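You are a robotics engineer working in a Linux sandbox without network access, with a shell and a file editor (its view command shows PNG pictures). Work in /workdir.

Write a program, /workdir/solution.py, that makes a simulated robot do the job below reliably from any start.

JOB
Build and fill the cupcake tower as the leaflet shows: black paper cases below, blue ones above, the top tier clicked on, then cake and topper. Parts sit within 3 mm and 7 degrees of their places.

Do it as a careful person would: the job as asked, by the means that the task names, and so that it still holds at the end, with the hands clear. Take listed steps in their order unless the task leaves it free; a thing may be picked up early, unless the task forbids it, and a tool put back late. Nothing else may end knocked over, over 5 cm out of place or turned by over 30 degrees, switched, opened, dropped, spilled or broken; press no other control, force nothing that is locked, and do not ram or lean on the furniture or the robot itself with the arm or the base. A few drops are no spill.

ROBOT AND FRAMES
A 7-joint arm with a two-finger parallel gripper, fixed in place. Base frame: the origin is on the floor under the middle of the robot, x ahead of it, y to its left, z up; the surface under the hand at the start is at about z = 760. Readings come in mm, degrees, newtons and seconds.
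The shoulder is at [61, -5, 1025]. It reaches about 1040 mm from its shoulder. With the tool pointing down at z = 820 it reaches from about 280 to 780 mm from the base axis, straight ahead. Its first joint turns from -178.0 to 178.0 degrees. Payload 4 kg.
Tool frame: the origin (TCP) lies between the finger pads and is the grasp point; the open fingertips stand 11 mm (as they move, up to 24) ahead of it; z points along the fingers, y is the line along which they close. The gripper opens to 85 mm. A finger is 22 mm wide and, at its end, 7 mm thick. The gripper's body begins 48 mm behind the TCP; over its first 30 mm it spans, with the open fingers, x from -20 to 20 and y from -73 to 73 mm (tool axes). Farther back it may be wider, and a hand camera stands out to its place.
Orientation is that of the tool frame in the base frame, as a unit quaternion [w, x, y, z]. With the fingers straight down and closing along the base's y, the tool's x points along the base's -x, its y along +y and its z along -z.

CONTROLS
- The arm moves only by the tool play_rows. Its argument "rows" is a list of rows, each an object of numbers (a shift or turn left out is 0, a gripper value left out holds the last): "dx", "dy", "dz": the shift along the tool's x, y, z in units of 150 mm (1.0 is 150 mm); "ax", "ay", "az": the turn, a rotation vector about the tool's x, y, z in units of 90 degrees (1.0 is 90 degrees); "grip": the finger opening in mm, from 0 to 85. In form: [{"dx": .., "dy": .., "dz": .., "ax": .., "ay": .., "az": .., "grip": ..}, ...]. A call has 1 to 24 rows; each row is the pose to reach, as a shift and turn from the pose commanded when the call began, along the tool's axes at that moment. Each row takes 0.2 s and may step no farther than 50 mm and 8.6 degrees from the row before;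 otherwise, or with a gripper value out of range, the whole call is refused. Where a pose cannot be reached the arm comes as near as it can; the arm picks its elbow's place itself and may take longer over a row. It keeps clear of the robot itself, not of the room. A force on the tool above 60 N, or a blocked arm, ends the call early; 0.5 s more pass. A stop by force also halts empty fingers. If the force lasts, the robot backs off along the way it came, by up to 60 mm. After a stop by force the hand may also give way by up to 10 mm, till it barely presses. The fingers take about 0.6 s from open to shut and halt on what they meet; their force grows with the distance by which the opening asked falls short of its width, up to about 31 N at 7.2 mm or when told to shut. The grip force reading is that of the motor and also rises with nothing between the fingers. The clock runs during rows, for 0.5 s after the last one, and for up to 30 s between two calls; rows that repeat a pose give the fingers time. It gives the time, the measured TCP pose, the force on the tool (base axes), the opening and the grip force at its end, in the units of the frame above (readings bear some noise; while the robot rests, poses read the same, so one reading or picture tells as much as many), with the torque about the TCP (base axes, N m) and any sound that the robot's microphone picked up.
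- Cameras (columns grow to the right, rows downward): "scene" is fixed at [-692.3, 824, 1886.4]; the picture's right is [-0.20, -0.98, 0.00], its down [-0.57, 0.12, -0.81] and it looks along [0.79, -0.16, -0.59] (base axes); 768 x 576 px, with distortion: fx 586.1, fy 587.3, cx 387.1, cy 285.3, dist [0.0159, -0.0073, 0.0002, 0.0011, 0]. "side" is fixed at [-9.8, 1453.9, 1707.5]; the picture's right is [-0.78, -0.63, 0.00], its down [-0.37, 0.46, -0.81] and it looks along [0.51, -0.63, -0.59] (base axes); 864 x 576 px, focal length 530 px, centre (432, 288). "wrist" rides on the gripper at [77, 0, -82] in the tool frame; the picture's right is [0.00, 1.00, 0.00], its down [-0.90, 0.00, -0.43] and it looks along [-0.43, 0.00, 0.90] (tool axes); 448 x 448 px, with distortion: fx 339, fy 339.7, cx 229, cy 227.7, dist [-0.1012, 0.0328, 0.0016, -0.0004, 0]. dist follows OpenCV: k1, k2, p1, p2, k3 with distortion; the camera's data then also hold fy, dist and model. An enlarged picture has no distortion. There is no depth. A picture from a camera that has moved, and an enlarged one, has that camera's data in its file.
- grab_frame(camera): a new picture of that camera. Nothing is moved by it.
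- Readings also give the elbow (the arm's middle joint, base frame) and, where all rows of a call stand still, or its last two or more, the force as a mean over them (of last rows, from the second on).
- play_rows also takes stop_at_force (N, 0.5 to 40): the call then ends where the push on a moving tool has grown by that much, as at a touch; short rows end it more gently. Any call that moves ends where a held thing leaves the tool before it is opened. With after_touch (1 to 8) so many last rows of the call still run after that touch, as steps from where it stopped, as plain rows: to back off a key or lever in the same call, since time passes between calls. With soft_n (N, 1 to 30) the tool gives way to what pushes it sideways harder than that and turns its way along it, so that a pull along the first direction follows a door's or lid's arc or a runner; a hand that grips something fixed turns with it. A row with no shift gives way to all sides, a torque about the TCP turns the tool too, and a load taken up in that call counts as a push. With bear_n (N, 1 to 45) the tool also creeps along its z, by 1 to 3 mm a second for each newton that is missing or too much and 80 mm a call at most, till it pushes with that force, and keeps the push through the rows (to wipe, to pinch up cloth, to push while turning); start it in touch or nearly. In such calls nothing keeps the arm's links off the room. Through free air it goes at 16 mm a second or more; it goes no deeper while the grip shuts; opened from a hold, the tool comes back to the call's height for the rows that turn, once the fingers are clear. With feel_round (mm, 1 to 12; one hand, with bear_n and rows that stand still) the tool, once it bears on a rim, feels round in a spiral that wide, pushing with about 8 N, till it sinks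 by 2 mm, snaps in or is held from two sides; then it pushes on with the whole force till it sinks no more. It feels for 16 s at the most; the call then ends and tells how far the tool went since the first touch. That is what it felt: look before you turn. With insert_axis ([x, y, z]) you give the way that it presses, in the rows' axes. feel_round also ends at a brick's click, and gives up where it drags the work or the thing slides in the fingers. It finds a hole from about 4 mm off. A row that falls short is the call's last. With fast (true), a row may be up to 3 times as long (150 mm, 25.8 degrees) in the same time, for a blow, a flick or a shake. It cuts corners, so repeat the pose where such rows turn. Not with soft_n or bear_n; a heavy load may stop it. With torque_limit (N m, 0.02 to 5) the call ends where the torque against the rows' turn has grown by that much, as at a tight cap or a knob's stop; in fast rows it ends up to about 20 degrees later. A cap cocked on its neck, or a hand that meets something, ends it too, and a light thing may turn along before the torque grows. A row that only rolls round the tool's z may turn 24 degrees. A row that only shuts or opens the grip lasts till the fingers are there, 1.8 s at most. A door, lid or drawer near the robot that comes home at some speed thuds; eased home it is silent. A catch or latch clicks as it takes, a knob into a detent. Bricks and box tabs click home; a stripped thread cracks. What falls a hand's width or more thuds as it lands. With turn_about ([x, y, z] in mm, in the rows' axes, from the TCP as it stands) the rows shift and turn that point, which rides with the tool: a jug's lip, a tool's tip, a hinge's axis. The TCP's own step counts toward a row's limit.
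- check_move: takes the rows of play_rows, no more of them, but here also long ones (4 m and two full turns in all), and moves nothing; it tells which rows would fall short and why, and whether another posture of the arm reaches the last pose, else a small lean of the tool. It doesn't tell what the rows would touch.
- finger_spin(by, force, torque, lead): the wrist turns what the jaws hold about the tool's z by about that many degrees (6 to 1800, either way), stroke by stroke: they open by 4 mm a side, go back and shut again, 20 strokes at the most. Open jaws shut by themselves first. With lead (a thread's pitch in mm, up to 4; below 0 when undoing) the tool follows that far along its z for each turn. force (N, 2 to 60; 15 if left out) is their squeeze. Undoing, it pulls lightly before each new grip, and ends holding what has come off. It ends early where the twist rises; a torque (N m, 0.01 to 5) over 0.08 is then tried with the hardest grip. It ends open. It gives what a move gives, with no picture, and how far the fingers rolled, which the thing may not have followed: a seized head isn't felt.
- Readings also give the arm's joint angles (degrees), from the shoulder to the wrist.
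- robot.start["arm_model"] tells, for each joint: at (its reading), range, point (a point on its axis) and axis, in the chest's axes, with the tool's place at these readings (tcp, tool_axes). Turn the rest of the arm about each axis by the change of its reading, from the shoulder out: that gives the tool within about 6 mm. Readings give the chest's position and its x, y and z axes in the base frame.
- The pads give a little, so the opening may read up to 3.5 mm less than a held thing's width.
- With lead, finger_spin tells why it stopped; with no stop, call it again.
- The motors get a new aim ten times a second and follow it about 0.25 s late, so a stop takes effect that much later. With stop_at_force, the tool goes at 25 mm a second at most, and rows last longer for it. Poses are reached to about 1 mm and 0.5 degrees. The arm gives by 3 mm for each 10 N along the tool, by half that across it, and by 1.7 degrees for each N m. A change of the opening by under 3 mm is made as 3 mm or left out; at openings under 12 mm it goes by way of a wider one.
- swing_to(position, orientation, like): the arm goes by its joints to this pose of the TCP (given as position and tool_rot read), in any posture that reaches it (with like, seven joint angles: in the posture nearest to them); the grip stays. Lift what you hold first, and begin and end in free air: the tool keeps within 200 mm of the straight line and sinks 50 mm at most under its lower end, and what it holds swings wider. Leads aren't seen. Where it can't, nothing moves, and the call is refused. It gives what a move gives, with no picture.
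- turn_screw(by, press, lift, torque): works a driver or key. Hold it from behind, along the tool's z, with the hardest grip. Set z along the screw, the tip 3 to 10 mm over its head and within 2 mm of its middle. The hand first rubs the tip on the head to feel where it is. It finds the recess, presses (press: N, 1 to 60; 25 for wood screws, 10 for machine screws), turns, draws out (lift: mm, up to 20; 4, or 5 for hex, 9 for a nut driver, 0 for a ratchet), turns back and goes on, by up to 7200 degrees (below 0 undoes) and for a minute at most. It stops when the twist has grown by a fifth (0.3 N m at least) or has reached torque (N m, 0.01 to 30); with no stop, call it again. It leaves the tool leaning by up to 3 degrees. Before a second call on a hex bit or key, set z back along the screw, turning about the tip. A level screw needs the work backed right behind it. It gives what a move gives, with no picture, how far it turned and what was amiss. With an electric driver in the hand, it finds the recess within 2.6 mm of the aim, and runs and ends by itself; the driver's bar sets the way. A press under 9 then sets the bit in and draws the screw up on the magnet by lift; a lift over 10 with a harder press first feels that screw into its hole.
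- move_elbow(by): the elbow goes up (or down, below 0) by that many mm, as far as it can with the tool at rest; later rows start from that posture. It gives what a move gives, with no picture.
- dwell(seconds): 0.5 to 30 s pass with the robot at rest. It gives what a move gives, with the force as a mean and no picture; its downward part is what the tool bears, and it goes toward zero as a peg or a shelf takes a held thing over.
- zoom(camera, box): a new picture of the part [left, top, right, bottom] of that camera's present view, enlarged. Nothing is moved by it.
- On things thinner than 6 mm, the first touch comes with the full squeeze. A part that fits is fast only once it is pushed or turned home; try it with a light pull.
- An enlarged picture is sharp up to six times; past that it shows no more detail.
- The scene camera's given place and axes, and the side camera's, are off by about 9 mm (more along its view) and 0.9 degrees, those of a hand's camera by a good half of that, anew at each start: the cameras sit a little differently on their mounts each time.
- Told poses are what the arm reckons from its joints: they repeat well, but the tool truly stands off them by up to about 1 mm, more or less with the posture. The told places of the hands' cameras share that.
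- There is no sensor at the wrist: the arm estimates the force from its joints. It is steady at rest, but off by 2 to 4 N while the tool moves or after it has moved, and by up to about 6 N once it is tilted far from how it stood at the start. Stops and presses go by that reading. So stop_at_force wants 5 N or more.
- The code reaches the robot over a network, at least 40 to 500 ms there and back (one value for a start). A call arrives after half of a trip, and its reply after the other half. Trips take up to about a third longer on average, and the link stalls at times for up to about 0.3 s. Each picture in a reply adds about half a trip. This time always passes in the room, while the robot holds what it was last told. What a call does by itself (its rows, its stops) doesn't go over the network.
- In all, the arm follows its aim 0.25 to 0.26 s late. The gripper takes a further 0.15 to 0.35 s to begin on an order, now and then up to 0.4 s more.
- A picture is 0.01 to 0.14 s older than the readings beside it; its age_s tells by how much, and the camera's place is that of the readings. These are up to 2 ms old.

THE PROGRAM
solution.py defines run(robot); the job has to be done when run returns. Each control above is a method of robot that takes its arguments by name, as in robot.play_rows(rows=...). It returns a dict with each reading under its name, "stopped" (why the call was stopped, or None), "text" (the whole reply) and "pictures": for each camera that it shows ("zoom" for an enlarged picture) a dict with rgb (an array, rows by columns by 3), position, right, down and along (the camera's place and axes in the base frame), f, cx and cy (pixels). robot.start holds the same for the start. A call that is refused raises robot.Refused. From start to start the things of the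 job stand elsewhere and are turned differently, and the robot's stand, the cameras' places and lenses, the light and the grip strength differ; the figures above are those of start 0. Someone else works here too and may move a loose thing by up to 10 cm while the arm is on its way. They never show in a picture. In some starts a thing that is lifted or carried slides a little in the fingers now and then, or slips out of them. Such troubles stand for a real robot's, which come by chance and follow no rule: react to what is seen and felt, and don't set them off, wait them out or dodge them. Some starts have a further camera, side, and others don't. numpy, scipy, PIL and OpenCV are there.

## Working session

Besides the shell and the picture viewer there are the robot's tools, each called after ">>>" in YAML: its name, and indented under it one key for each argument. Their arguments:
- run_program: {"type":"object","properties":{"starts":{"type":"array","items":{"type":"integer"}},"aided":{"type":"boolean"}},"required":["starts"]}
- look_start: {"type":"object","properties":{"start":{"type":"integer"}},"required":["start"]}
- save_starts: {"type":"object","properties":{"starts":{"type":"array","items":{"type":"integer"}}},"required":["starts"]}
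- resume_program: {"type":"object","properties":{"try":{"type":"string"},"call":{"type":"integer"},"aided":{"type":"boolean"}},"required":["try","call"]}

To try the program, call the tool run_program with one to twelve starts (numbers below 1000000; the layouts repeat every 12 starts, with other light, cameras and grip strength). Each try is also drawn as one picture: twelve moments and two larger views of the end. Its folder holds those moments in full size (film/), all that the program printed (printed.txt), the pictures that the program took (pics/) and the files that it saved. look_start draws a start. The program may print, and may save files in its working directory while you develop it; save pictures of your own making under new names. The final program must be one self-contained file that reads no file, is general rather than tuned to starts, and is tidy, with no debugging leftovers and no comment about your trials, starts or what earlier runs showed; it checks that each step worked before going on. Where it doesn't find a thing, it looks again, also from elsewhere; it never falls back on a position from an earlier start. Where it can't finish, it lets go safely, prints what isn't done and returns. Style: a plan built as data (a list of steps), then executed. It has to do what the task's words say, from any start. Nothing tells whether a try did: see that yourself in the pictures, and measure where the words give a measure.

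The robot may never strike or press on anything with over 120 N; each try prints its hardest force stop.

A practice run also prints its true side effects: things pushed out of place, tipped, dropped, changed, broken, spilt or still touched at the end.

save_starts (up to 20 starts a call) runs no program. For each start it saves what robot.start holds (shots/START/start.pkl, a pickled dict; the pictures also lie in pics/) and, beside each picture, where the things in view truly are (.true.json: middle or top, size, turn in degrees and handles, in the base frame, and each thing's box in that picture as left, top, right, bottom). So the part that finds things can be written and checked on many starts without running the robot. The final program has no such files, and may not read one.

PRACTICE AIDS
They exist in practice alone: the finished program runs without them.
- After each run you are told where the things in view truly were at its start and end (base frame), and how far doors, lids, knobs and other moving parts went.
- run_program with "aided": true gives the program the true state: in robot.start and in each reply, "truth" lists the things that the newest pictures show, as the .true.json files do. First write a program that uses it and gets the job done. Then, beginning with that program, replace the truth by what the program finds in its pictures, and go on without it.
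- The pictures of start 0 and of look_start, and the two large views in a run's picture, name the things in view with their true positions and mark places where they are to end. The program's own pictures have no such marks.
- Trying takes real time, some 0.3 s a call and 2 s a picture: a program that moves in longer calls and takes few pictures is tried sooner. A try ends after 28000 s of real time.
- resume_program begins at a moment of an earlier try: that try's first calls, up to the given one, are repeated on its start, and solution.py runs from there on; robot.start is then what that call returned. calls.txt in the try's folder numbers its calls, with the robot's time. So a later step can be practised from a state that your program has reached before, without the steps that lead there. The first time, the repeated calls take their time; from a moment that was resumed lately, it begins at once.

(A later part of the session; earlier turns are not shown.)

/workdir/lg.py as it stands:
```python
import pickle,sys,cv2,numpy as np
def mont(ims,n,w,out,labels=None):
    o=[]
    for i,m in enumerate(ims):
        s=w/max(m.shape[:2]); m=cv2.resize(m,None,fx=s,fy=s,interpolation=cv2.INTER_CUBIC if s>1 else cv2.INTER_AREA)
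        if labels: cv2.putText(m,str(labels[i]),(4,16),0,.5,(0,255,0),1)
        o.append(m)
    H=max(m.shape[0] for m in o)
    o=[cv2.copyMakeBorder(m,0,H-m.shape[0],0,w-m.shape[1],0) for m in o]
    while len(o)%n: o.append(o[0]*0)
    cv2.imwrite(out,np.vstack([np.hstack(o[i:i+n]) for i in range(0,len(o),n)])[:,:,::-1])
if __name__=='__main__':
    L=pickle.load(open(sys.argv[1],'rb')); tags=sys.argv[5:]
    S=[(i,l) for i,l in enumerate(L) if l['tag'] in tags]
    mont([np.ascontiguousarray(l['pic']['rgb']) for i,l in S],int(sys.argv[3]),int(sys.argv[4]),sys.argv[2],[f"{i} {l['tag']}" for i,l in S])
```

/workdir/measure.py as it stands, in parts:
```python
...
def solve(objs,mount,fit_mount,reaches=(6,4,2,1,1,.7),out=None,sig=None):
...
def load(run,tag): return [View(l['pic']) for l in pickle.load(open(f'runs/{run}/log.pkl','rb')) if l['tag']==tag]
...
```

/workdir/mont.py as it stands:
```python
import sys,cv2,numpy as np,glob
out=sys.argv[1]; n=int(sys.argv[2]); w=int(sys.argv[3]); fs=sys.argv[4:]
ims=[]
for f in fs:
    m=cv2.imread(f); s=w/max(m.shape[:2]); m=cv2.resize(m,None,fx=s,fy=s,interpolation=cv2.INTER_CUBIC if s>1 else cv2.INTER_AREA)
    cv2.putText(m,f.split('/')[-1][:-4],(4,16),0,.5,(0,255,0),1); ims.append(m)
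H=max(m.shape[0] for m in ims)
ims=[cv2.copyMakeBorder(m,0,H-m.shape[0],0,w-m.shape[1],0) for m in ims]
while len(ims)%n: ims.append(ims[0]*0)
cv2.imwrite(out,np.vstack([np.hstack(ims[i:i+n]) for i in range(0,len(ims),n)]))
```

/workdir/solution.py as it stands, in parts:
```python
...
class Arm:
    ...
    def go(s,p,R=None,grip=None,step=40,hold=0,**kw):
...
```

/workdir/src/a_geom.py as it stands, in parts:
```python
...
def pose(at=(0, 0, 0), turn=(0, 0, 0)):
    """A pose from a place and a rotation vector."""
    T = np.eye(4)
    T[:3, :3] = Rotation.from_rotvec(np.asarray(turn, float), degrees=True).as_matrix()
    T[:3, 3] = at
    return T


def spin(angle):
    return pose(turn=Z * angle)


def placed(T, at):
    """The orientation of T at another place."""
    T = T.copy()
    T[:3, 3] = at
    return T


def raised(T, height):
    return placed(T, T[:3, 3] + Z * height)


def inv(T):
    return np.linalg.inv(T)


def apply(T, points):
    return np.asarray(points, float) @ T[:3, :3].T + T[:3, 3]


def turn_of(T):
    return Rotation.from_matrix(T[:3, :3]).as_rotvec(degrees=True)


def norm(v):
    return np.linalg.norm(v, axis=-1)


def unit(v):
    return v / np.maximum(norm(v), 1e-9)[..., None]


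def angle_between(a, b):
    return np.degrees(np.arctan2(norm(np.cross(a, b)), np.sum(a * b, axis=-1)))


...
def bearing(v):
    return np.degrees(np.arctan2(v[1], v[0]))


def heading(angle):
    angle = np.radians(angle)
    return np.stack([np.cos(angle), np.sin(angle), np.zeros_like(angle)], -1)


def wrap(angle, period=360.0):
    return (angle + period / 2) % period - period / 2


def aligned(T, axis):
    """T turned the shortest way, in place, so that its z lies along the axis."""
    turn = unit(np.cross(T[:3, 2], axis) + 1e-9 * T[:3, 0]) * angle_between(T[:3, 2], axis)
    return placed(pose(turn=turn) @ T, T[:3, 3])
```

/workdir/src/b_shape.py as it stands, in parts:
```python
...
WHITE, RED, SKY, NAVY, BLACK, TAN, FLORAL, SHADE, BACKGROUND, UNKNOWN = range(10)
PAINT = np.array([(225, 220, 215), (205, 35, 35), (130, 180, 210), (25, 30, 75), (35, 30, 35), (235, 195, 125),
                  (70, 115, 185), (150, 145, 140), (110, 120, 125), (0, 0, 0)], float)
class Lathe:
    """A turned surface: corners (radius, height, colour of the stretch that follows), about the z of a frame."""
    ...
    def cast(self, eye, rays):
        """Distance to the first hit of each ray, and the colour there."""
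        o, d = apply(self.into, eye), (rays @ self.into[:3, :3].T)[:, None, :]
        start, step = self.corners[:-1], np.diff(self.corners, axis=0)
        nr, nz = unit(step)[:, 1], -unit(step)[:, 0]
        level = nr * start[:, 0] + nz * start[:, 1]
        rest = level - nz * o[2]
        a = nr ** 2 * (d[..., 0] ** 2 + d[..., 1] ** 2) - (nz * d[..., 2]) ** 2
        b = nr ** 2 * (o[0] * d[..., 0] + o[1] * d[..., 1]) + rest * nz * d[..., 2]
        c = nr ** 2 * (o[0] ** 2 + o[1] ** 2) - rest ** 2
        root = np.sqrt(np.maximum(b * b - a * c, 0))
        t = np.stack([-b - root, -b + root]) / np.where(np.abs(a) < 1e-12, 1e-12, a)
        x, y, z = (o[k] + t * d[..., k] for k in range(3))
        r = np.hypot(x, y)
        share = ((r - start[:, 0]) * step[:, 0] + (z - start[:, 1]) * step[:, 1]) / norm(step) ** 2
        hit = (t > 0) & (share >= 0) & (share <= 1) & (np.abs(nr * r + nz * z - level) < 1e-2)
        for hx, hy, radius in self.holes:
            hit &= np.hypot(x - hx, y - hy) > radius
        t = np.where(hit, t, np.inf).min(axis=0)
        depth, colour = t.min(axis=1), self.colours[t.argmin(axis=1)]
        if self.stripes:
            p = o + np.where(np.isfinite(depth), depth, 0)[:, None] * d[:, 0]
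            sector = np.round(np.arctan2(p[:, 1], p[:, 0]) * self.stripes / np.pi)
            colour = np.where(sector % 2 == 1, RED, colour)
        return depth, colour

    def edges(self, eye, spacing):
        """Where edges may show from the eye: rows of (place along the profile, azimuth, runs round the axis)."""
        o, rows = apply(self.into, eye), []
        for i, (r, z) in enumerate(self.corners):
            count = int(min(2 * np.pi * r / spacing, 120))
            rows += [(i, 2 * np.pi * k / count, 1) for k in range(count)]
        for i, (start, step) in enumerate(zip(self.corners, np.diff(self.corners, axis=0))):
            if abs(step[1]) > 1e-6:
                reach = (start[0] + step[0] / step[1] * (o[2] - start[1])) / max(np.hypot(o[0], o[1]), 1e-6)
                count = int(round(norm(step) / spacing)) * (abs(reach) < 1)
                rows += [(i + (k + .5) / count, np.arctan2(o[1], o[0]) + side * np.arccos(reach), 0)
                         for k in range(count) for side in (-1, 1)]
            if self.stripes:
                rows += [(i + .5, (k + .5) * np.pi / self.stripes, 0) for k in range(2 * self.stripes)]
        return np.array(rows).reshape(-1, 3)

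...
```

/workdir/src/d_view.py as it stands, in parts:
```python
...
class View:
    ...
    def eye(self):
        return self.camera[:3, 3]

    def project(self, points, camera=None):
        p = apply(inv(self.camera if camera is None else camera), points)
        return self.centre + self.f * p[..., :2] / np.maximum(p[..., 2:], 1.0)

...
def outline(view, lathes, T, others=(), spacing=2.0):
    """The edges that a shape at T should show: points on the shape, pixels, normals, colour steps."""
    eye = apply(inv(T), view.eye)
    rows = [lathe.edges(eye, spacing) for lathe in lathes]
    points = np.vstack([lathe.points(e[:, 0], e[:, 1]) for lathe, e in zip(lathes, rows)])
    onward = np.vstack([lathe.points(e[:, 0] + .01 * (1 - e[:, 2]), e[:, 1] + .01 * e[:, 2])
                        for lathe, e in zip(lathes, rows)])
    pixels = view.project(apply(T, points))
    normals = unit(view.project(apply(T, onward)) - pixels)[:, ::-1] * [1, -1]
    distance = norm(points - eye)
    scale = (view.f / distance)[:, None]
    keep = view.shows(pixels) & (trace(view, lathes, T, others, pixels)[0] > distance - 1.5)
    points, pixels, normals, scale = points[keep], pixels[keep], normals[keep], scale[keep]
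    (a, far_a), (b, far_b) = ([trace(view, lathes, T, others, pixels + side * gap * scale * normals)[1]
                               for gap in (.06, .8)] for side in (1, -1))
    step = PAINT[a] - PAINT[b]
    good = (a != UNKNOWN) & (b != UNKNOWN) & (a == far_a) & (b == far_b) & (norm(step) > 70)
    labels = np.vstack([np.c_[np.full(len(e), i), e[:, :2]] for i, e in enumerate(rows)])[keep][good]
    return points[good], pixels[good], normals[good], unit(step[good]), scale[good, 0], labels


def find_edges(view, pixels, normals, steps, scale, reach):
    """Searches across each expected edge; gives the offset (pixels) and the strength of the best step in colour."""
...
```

View /workdir/v/a.png

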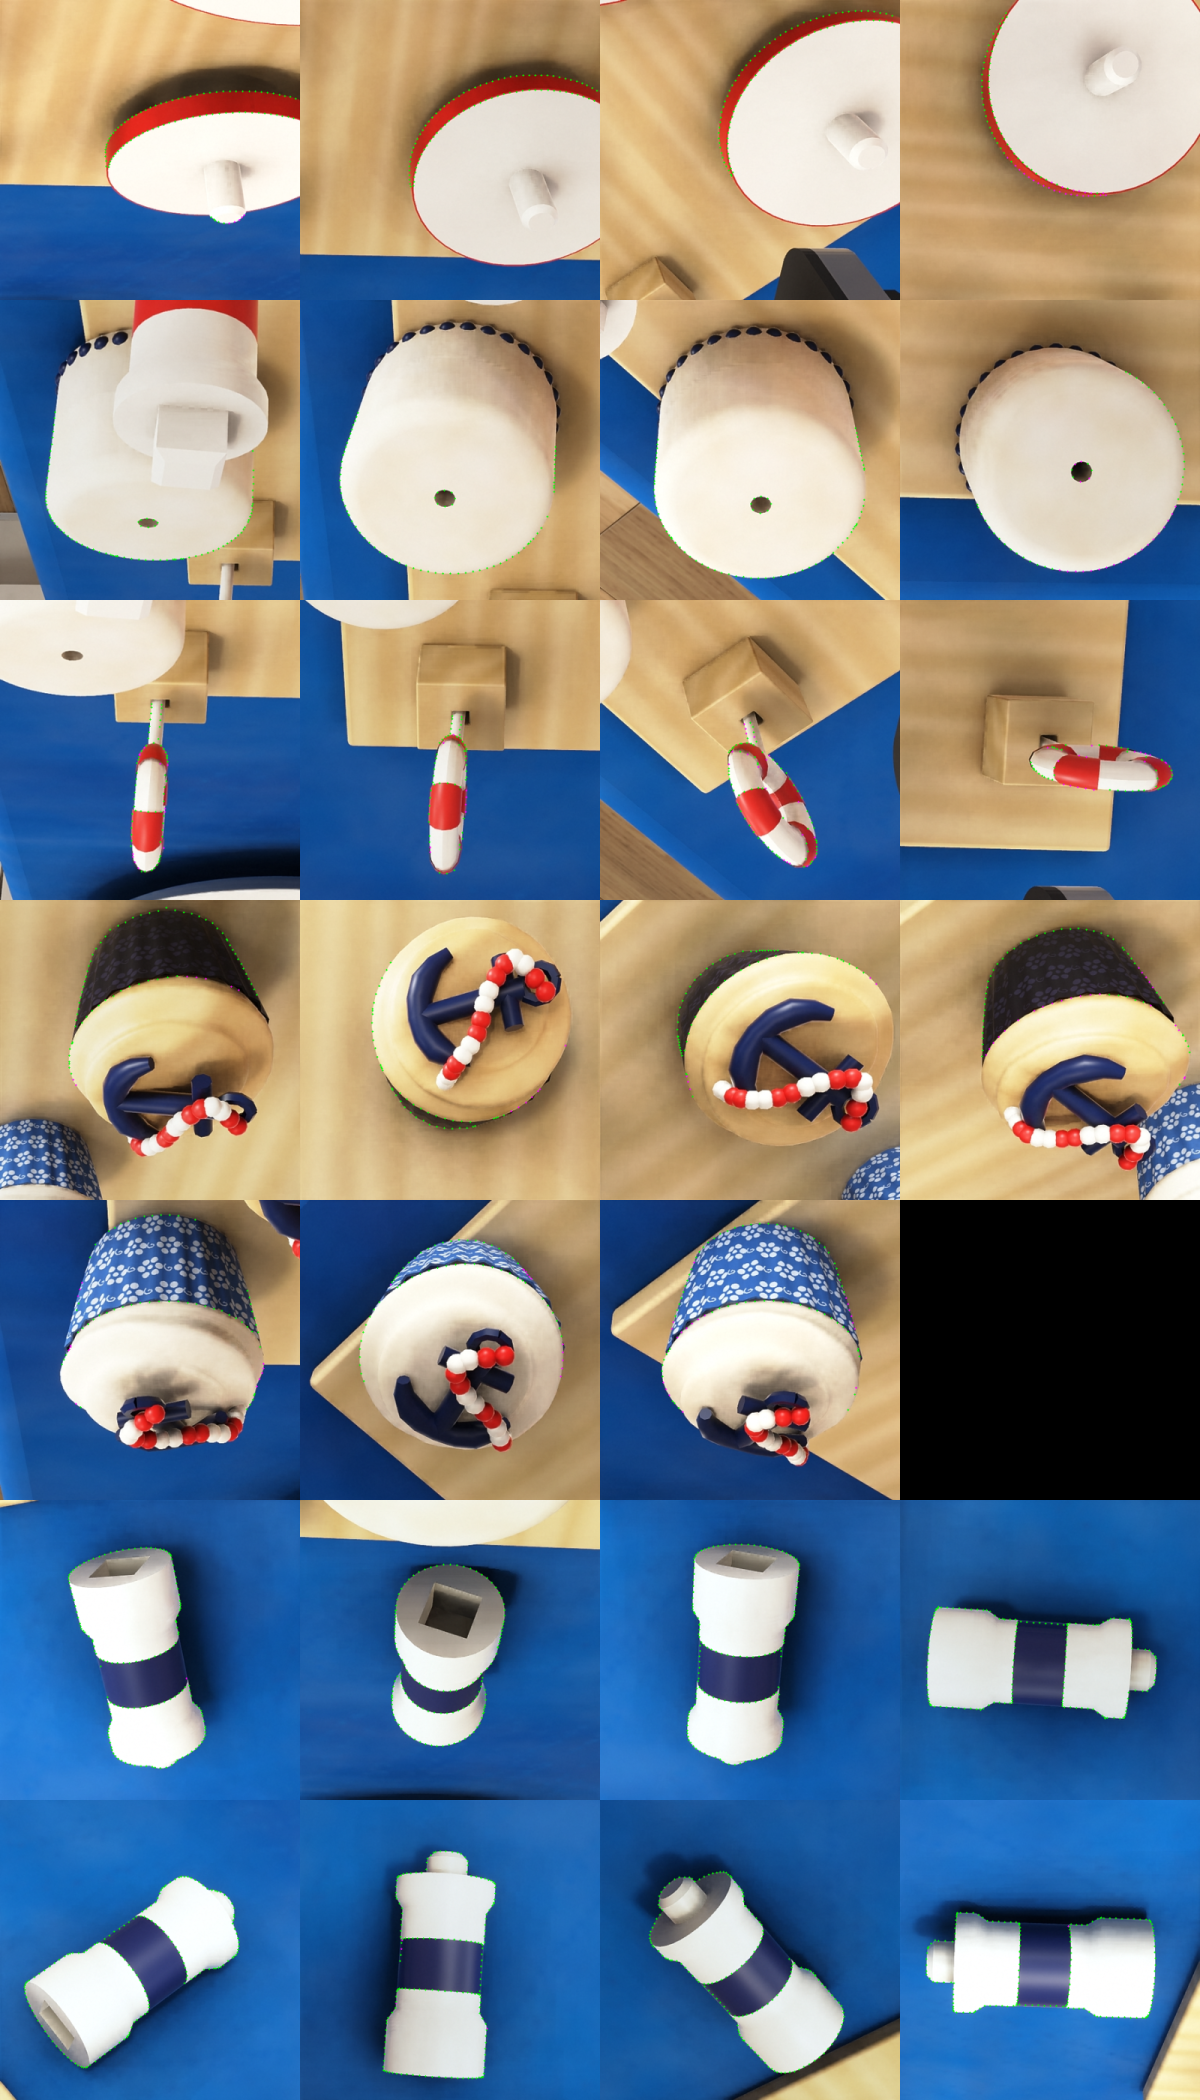

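```bash
cd /workdir
python3 - <<'EOF'
s=open('src/b_shape.py').read()
s=s.replace("sector = np.round(np.arctan2(p[:, 1], p[:, 0]) * self.stripes / np.pi)","sector = np.floor(np.arctan2(p[:, 1], p[:, 0]) * self.stripes / np.pi)")
s=s.replace("(k + .5) * np.pi / self.stripes, 0)","k * np.pi / self.stripes, 0)")
open('src/b_shape.py','w').write(s)
s=open('src/d_view.py').read()
s=s.replace("""    step = PAINT[a] - PAINT[b]
    good = (a != UNKNOWN) & (b != UNKNOWN) & (a == far_a) & (b == far_b) & (norm(step) > 70)
""","""    near_step, far_step = PAINT[a] - PAINT[b], PAINT[far_a] - PAINT[far_b]
    step = (near_step + far_step) / 2
    good = (np.max([a, b, far_a, far_b], axis=0) < UNKNOWN) & (np.minimum(norm(near_step), norm(far_step)) > 70)
    good &= angle_between(near_step, far_step) < 42
""")
open('src/d_view.py','w').write(s)
EOF
cat > src/c_kinds.py <<'EOF'
# ---------------------------------------------------------------- the parts (origin under the middle, z up)

WELL_RADIUS, WELL_DEPTH, PEG_SIDE, PEG_HEIGHT = 19.4, 5.0, 14.0, 12.0


@dataclass(eq=False)
class Kind:
    name: str
    lathes: list            # how it looks
    solids: list            # the room it takes: cylinders (radius, from height, to height)
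    hold: float = 0.0       # height at which it is gripped
    width: float = 0.0      # its width there
    dip: float = 0.0        # how far the fingertips reach past that height
    soft: bool = False
    lying: tuple = ()       # on its side: (tilt, height of the origin)

    @property
    def height(self):
        return max(top for _, _, top in self.solids)

    @property
    def size(self):
        return np.hypot(max(radius for radius, _, _ in self.solids), self.height / 2)


@dataclass(eq=False)
class Thing:
    kind: Kind
    pose: np.ndarray
    seated: bool = False

    @property
    def middle(self):
        return apply(self.pose, Z * self.kind.height / 2)


def wells(count, radius, first):
    return [radius * heading(first + 360 / count * k) for k in range(count)]


def square_peg(height):
    return [(10, height, UNKNOWN), (10, height + PEG_HEIGHT, UNKNOWN), (0, height + PEG_HEIGHT, UNKNOWN)]


def plate(radius, low, high):
    return [(0, low, SHADE), (radius, low, RED), (radius, high, RED), (radius - .45, high, WHITE)]


def tier(radius, top, hub, places):
    body = plate(radius, top - 10, top) + [(16.5, top, UNKNOWN), (16.5, hub, UNKNOWN)] + square_peg(hub)
    well = [(0, top - WELL_DEPTH, SKY), (WELL_RADIUS, top - WELL_DEPTH, SHADE), (WELL_RADIUS, top, SHADE)]
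    return [Lathe(body, holes=[(x, y, WELL_RADIUS) for x, y, _ in places])] + [Lathe(well, pose(p)) for p in places]


def pillar(name, band, peg):
    body = [(0, 0, SHADE), (16, 0, WHITE), (16, 16, WHITE), (13.5, 20.5, WHITE), (13.5, 26.1, band),
            (13.5, 42.1, WHITE), (13.5, 51.8, WHITE), (16, 56, WHITE), (16, 62.2, WHITE)]
    return Kind(name, [Lathe(body + peg)], [(16, 0, 62), (10, 62, peg[-1][1])], 59, 32, 19, lying=(90, 16))


def cupcake(name, case, icing):
    body = [(0, 0, case), (17.8, 0, case), (22.6, 29.3, icing), (22.9, 31, icing), (20.5, 36, icing),
            (17, 40, UNKNOWN), (21, 47, UNKNOWN), (19, 56, UNKNOWN), (0, 58, UNKNOWN)]
    return Kind(name, [Lathe(body)], [(23, 0, 40), (19, 40, 55)], 30, 45.5, 16, soft=True, lying=(81, 17.5))


def life_ring():
    tube = [(14 + 4.2 * x, 4.2 * y, WHITE) for x, y, _ in heading(np.arange(15, 376, 30))]
    stick = [(0, 0, UNKNOWN), (1.7, 0, UNKNOWN), (1.7, 18, WHITE), (1.7, 33, WHITE)]
    return [Lathe(tube, pose(Z * 50, X * 90), stripes=4), Lathe(stick)]


BOTTOM_WELLS, MIDDLE_WELLS = wells(6, 76.1, 0), wells(4, 52.1, 45)
BOTTOM = Kind("bottom tier", tier(104.65, 28, 36, BOTTOM_WELLS), [(105, 0, 28), (16, 28, 36), (10, 36, 48)])
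MIDDLE = Kind("middle tier", tier(78.6, 10, 24, MIDDLE_WELLS), [(79, 0, 10), (16, 10, 24), (10, 24, 36)], 19, 32, 6)
TOP = Kind("top tier", [Lathe(plate(42.5, 12, 20) + [(6, 20, WHITE), (6, 38.5, WHITE), (4.5, 40, WHITE), (0, 40, WHITE)])],
           [(16, 0, 12), (43, 12, 20), (6, 20, 40)], 30, 12, 8)
RED_PILLAR = pillar("red banded pillar", RED, square_peg(62.2))
BLUE_PILLAR = pillar("blue banded pillar", NAVY, [(6.6, 62.2, WHITE), (6.6, 69, WHITE), (4.6, 71.2, WHITE), (0, 71.2, WHITE)])
CHOCOLATE = cupcake("cupcake in a black case", BLACK, TAN)
VANILLA = cupcake("cupcake in a blue case", FLORAL, WHITE)
CAKE = Kind("cake", [Lathe([(0, 0, UNKNOWN), (29.3, 0, UNKNOWN), (29.3, 5.5, UNKNOWN), (27.55, 5.5, WHITE), (27.55, 39, WHITE),
                            (26, 42.5, WHITE), (23, 44, WHITE), (2.55, 44, BLACK), (0, 44, BLACK)])],
            [(28.5, 0, 44)], 26, 55, 16, soft=True, lying=(90, 27.5))
TOPPER = Kind("topper", life_ring(), [(2, 0, 32), (18, 32, 68)], 52, 8, 14, lying=(94, 1.7))


EOF
cat > src/e_fit.py <<'EOF'
def nudged(T, frame, change):
    """T shifted and turned by six numbers along the axes, and about the origin, of a frame."""
    return frame @ pose(change[:3], change[3:6]) @ inv(frame) @ T


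def fit(views, lathes, T, frame, slack, reaches, others=(), mount=None):
    """Moves a shape until its edges meet those in the views.

    slack: how far each of the six numbers of the change is expected to go. With a mount, the camera's place
    on the hand is fitted too. Gives the pose, the share of the expected edges that were met, and the mount.
    """
    slack = np.r_[slack, [8, 8, 12, 1, 1, 1] if mount is not None else []]
    free, change, met = slack > 0, np.zeros(len(slack)), 0.0

    def spread(values):
        full = np.zeros(len(slack))
        full[free] = values * slack[free]
        return full

    def camera(view, change):
        return view.camera if mount is None else view.told @ mount @ pose(change[6:9], change[9:])

    for reach in reaches:
        matches = []
        for view in views:
            view.camera = camera(view, change)
            points, pixels, normals, steps, scale, _ = outline(view, lathes, nudged(T, frame, change), others,
                                                               max(1.5, reach * .6))
            if len(points):
                offset, strength = find_edges(view, pixels, normals, steps, scale, reach)
                matches.append((view, points, pixels + offset[:, None] * normals, normals, scale, strength > 16))
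        if sum(m[-1].sum() for m in matches) < 8:
            return nudged(T, frame, change), 0.0, mount
        seen = np.concatenate([m[-1] for m in matches])

        def misses(values):
            change = spread(values)
            S = nudged(T, frame, change)
            return np.concatenate([np.sum((view.project(apply(S, points), camera(view, change)) - found) * normals, 1) / scale
                                   for view, points, found, normals, scale, _ in matches])

        values, noise = change[free] / slack[free], max(reach / 4, .2)
        for _ in range(5):
            miss = misses(values)
            J = np.stack([(misses(values + 1e-3 * e) - miss) * 1e3 for e in np.eye(len(values))], 1)
            weight = seen / (1 + (miss / noise) ** 2) / (3 * noise) ** 2
            values = values - np.linalg.solve(J.T * weight @ J + np.eye(len(values)), J.T * weight @ miss + values)
        change = spread(values)
        tolerance = np.concatenate([.45 + .6 / m[4] for m in matches])
        met = np.mean(seen & (np.abs(misses(values)) < tolerance))
    if mount is not None:
        for view in views:
            view.camera = camera(view, change)
        mount = mount @ pose(change[6:9], change[9:])
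    return nudged(T, frame, change), met, mount


EOF
cat > src/g_arm.py <<'EOF'
# ---------------------------------------------------------------- the hand, and room for it

DOWN = pose(turn=Y * 180)
LENS = np.array([[0, -.903, -.43, 77], [1, 0, 0, 0], [0, -.43, .903, -82], [0, 0, 0, 1]])
WIDE = 85.0


def tip_reach(opening):
    """How far the fingertips stand ahead of the TCP."""
    return np.sqrt(57.15 ** 2 - (opening / 2 - 5.6) ** 2) - 33.0


def finger_corners(opening):
    """Corner points of the two fingers in the tool frame."""
    tip = tip_reach(opening)
    return [np.array([(x * half, side * (opening / 2 + y), tip + z) for x in (-1, 1)
                      for half, y, z in ((12, -1, 1), (12, 8.5, 1), (13, 17, -38), (13, -1, -42))]) for side in (-1, 1)]


def hand_balls(opening):
    """Balls (x, y, z, radius) that fill the fingers, the gripper, its camera and the wrist."""
    tip, half = tip_reach(opening), opening / 2
    finger = [(x, half + 4, tip - back, 4.3) for x in (-7.5, 0, 7.5) for back in (3.5, 11)]
    finger += [(x, half + 6, tip - back, 6.5) for x in (-5.5, 5.5) for back in (20, 31)]
    finger += [(0, half + 12, tip - 48, 16), (0, half + 13, tip - 68, 19), (0, half + 8, -80, 20), (0, 18, -72, 22),
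               (62, 28, -140, 26)]
    body = [(0, 0, -108, 42), (86, 0, -98, 23), (60, 0, -118, 18), (-44, 0, -108, 29)]
    body += [(0, 0, -z, 48) for z in (150, 195, 240, 280, 315)]
    return np.array(body + [(x, side * y, z, r) for x, y, z, r in finger for side in (-1, 1)])


def load_balls(kind, T):
    """Points (as balls) over a held part that sits at T in the tool frame."""
    points = [r * heading(a) + Z * z for radius, low, high in kind.solids for r in np.arange(radius, 0, -22)
              for a in np.linspace(0, 360, max(6, int(r / 3)), endpoint=False) for z in (low, (low + high) / 2, high)]
    return np.c_[apply(T, points), np.zeros(len(points))]


def outside(*gaps):
    """Distance to a body from the distances to its square-set faces."""
    gaps = np.stack(gaps)
    return np.sqrt(np.sum(np.maximum(gaps, 0) ** 2, 0)) + np.minimum(gaps.max(0), 0)


@dataclass
class Room:
    """What is known to stand about. The table's frame lies at the leaflet's foot: x to the right, y away."""
    level: float = 760.0
    table: np.ndarray = None
    things: list = field(default_factory=list)

    def clearance(self, poses, balls, ignore=()):
        """The least distance between the balls and anything else, for each pose of the tool."""
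        poses = np.asarray(poses)
        p = np.einsum("nij,bj->nbi", poses[:, :3, :3], balls[:, :3]) + poses[:, None, :3, 3]
        gap = p[..., 2] - self.level
        if self.table is not None:
            x, y, z = np.moveaxis(apply(inv(self.table), p), -1, 0)
            lean = np.radians(LEAFLET_LEAN)
            gap = np.minimum(gap, outside(z * np.sin(lean) - y * np.cos(lean), np.abs(x) - LEAFLET_WIDTH / 2,
                                          z - LEAFLET_HEIGHT * np.cos(lean)))
            for start, height in BACKDROP:
                gap = np.minimum(gap, outside(start - y, z - height))
        for thing in self.things:
            if thing not in ignore:
                q = apply(inv(thing.pose), p)
                r = np.hypot(q[..., 0], q[..., 1])
                for radius, low, high in thing.kind.solids:
                    gap = np.minimum(gap, outside(r - radius, np.abs(q[..., 2] - (low + high) / 2) - (high - low) / 2))
        return (gap - balls[:, 3]).min(axis=1)


LEAFLET_WIDTH, LEAFLET_HEIGHT, LEAFLET_LEAN = 360.0, 270.0, 28.0
BACKDROP = [(70, 110), (220, 260), (330, 700)]      # the decorations behind: (from this far back, this high)


def lean_and_yaw(T):
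    """Splits a tool orientation into a yaw of the upright tool, and a lean about a level axis."""
    upright = aligned(T, -Z)
    return turn_of(T @ inv(upright)), bearing(-upright[:3, 0])


def tool(at, yaw, lean=(0, 0, 0)):
    """The tool pointing down with its camera looking toward the yaw, then leant."""
    return placed(pose(turn=lean) @ spin(yaw) @ DOWN, at)


def between(A, B, whole_turns=0, step=20.0):
    """Poses from A (left out) to B; turning and shifting go together."""
    (lean_a, yaw_a), (lean_b, yaw_b) = lean_and_yaw(A), lean_and_yaw(B)
    turn, shift = wrap(yaw_b - yaw_a) + 360 * whole_turns, B[:3, 3] - A[:3, 3]
    count = int(np.ceil(max(norm(shift) / step, (1.2 * abs(turn) + norm(lean_b - lean_a)) / 7.5, 1e-6)))
    return [tool(A[:3, 3] + shift * s, yaw_a + turn * s, lean_a + (lean_b - lean_a) * s)
            for s in np.arange(1, count + 1) / count]


class Trouble(Exception):
    """A step has gone wrong; the scene has to be looked at again."""


class Arm:
    """Moves the tool, and knows what it can reach."""

    def __init__(self, robot, room):
        self.robot, self.room, self.load = robot, room, None
        model = robot.start["arm_model"]
        joints = np.array(model["point"])
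        self.shoulder = np.array(robot.start["chest position"]) + [*joints[0, :2], joints[1, 2]]
        self.upper, self.fore = norm(joints[3] - joints[1]), norm(joints[5] - joints[3])
        self.hand = norm(np.array(model["tcp"]) - joints[5])
        self.read(robot.start)

    def read(self, reply):
        w, x, y, z = reply["tool_rot"]
        self.reply, self.opening = reply, min(reply["opening"], WIDE)
        self.pose = pose(reply["position"], Rotation.from_quat([x, y, z, w]).as_rotvec(degrees=True))
        return reply

    def posture(self, poses):
        """With the elbow up: the wrist's distance from the shoulder, and the last three joints' angles."""
        poses = np.asarray(poses)
        wrist = poses[:, :3, 3] - self.hand * poses[:, :3, 2] - self.shoulder
        span = norm(wrist)
        corner = np.arccos(np.clip((self.fore ** 2 + span ** 2 - self.upper ** 2) / (2 * self.fore * span), -1, 1))
        forearm = Rotation.from_euler("ZY", np.c_[np.arctan2(wrist[:, 1], wrist[:, 0]), np.arccos(wrist[:, 2] / span) + corner])
        R = forearm.inv().as_matrix() @ poses[:, :3, :3]
        return (span, -np.degrees(np.arctan2(R[:, 1, 2], R[:, 0, 2])), np.degrees(np.arccos(np.clip(R[:, 2, 2], -1, 1))),
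                -np.degrees(np.arctan2(-R[:, 2, 1], R[:, 2, 0])))

    def ease(self, poses, angles=None):
        """How far each pose is from the arm's limits (mm or degrees); below 0 it is out of reach."""
        span, twist, bend, roll = angles or self.posture(poses)
        return np.min([self.upper + self.fore - 3 - span, (span - 275) / 3, 150 - np.abs(twist), bend - 18, 114 - bend,
                       162 - np.abs(roll)], axis=0)

    def can_follow(self, poses):
        span, twist, bend, roll = self.posture([self.pose, *poses])
        roll = np.unwrap(roll, period=360)
        roll -= 360 * np.round((roll[0] - self.reply["joint angles"][6]) / 360)
        ease = self.ease(None, (span, np.unwrap(twist, period=360), bend, roll))
        return ease.min() >= min(ease[0] - 3, -1.5)

    def balls(self, opening=None):
        balls = hand_balls(self.opening if opening is None else opening)
        return balls if self.load is None else np.vstack([balls, load_balls(self.load.kind, self.load.pose)])

    def within_reach(self, T):
        """T, drawn in toward the shoulder as far as that is needed."""
        wrist = T[:3, 3] - self.hand * T[:3, 2] - self.shoulder
        most = np.sqrt(max((self.upper + self.fore - 12) ** 2 - wrist[2] ** 2, 1))
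        return placed(T, T[:3, 3] - unit(wrist * [1, 1, 0]) * max(norm(wrist[:2]) - most, 0))

    def route(self, goal):
        """The lowest clear way to the goal, as legs of poses; None if there is none."""
        start, balls = self.pose, self.balls()
        margin = min(14, *(self.room.clearance([start, goal], balls) - 1))
        top = max(start[2, 3], goal[2, 3])
        for height in (None, *(top + np.arange(0, 330, 25))):
            over = [] if height is None else [self.within_reach(raised(T, height - T[2, 3])) for T in (start, goal)]
            for turns in (0, 1, -1):
                stops = [start, *over, goal]
                legs = [between(A, B, turns * (i == len(over) // 2), 20 if self.load else 32)
                        for i, (A, B) in enumerate(zip(stops, stops[1:]))]
                poses = [T for leg in legs for T in leg]
                if self.can_follow(poses) and self.room.clearance(poses, balls).min() >= margin:
                    return [leg for leg, A, B in zip(legs, stops, stops[1:]) if len(leg) > 1 or np.abs(A - B).max() > .01]
        return None

    def rows(self, poses, grip=None):
        rows = []
        for T in poses:
            step = inv(self.pose) @ T
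            rows.append(dict(zip(("dx", "dy", "dz", "ax", "ay", "az"), np.r_[step[:3, 3] / 150, turn_of(step) / 90].tolist())))
            if grip is not None:
                rows[-1]["grip"] = float(grip)
        return rows

    def play(self, poses, grip=None, **options):
        """Plays the poses; gives why that was stopped, or None."""
        for i in range(0, len(poses), 22):
            reply = self.read(self.robot.play_rows(rows=self.rows(poses[i:i + 22], grip), **options))
            if reply["stopped"]:
                return reply["stopped"]
            if norm(self.pose[:3, 3] - poses[i:i + 22][-1][:3, 3]) > 12 and "bear_n" not in options:
                return "fell short"
        return None

    def slide(self, goal, step=12.0, **options):
        """A straight move."""
        return self.play(between(self.pose, goal, step=step), **options)

    def settle(self, goal):
        """Takes out what error is left after a move."""
        for _ in range(3):
            error = inv(self.pose) @ goal
            if norm(error[:3, 3]) < .2 and norm(turn_of(error)) < .15:
                break
            self.slide(goal)

    def travel(self, goal):
        legs = self.route(goal)
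        if legs is None:
            raise Trouble("no clear way for the arm")
        for leg in legs:
            stopped = self.play(leg)
            if stopped:
                raise Trouble("the arm was stopped on its way: " + stopped)

    def grip(self, opening):
        self.play([self.pose] * 2, opening)


EOF
cat > dev.py <<'EOF'
# ---- development helpers (not part of the final program)
import pickle, time as _time
_LOG=[]
def P(*a):
    with open('log.txt','a') as f: f.write(' '.join(str(x) for x in a)+'\n')
class Spy:
    """logs every call and keeps the pictures"""
    def __init__(s,robot): s._r=robot; s.start=robot.start; s.Refused=robot.Refused; s.state=robot.start; s.truth=robot.start.get('truth'); s.n=0
    def __getattr__(s,name):
        def call(**kw):
            r=getattr(s._r,name)(**kw); s.n+=1
            if r.get('truth'): s.truth=r['truth']
            if 'position' in r:
                s.state=r
                extra=[l for l in r['text'].split('\n') if l.split(':')[0] not in ('clock','position','tool_rot','ft_force','ft_torque','opening','grip_force','joint angles','elbow','chest position','chest axes') and not l.startswith('joints allow')]
                o={k:v for k,v in kw.items() if k!='rows'}
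                g=kw['rows'][-1].get('grip') if 'rows' in kw else None
                P('  #%d'%s.n,name[:4],len(kw.get('rows',[])),'g=%.1f'%g if g is not None else '',o or '',r['clock'],r['position'],'j',[int(round(x)) for x in r['joint angles']],'F',r['ft_force'],'o',r['opening'],r['grip_force'],r['stopped'] or '',extra or '')
            elif r['pictures']:
                pic=list(r['pictures'].values())[0]
                _LOG.append(dict(n=s.n,tag=TAG[0],pic=pic,state={k:v for k,v in s.state.items() if k not in('pictures','truth','arm_model')},truth=r.get('truth')))
                P('  #%d'%s.n,'pic',len(_LOG)-1,TAG[0],kw.get('box'))
            else: P('  #%d'%s.n,name,r['text'][:200])
            return r
        return call
    def save(s): pickle.dump(_LOG,open('log.pkl','wb'))
TAG=['']
EOF
cat > exp1.py <<'EOF'
def run(robot):
    robot=Spy(robot); room=Room(); arm=Arm(robot,room)
    T={t['name']:t for t in robot.start['truth']}
    B=np.array(T['bottom tier']['centre'])*[1,1,0]+Z*760
    yaw=T['middle tier']['yaw']; az=bearing(B-arm.shoulder)
    F=pose(B,Z*yaw)
    try:
        def shot(tag): TAG[0]=tag; robot.zoom(camera='wrist',box=[0,0,448,448])
        def aim(target,dist,yaw,pitch):
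            R=tool((0,0,0),yaw,heading(yaw-90)*pitch); C=R@LENS
            return placed(R,target-dist*C[:3,2]-C[:3,3])
        for dy,pitch,dist in ((-70,0,400),(-90,15,340),(-140,-20,330),(-180,-25,330),(-220,-10,330),(-270,10,340)):
            G=arm.within_reach(aim(B+Z*28,dist,az+dy,pitch)); arm.travel(G); shot('cal')
        for side in (1,-1):
            for u in (-200,0,200,370):
                arm.travel(arm.within_reach(tool(apply(F,[-side*(u+40),-50,310]),yaw+90+side*90))); shot('survey')
    except Trouble as e: P('TROUBLE',e); print('TROUBLE',e)
    robot.save()
EOF
cat src/a_geom.py src/b_shape.py src/c_kinds.py src/d_view.py src/e_fit.py src/g_arm.py dev.py exp1.py > solution.py
python3 - <<'EOF'
exec(open('solution.py').read())
import pickle
for i in (0,1,2,3):
    class R: start=pickle.load(open(f'shots/{i}/start.pkl','rb'))
    a=Arm(R,Room()); print(np.round(np.ravel(a.posture([a.pose]))),R.start['joint angles'],a.upper,a.fore,a.hand)
L=pickle.load(open('runs/004_start0/log.pkl','rb'))
for l in L[20:27]:
    a.read(l['state']); print(np.round(np.ravel(a.posture([a.pose]))),l['state']['joint angles'])
EOF
```

```text
[589.   0.  80. 150.] [15.5, 27.7, -24.8, 73.8, 11.4, 80.9, 140.4] 420.82400121666063 314.47807554740604 309.50008077543373
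[536.   0.  77. 131.] [49.3, 15.5, -0.1, 87.5, 0.0, 77.0, 130.7] 420.6921320871119 314.4562926703805 309.5003231016084
[ 568.   -0.   75. -180.] [-38.2, 47.4, -81.1, 78.4, 46.7, 91.4, 142.7] 420.83903098453214 314.40524804780216 309.50016155084637
[548.   0.  87.  88.] [91.1, 8.2, -1.4, 84.7, 0.2, 87.0, 87.5] 420.7305669903246 314.34393584098297 309.50008077543373
[549.   4.  50. -11.] [65.0, 26.0, 16.6, 84.7, -6.6, 50.1, -3.0]
[654. -20.  85.  96.] [35.2, 43.1, -13.0, 54.7, -11.2, 83.5, 91.3]
[708.  18. 100.  63.] [74.2, 57.6, 4.3, 31.9, 14.5, 99.1, 64.7]
[708.  18. 100.  63.] [74.2, 57.6, 4.3, 31.9, 14.5, 99.1, 64.7]
[708.  18. 100.  63.] [74.2, 57.6, 4.3, 31.9, 14.5, 99.1, 64.7]
[726.  21. 113.  46.] [94.5, 70.0, 5.6, 18.4, 15.8, 113.3, 47.0]
[726.  21. 113.  46.] [94.5, 70.0, 5.6, 18.4, 15.8, 113.3, 47.0]
```

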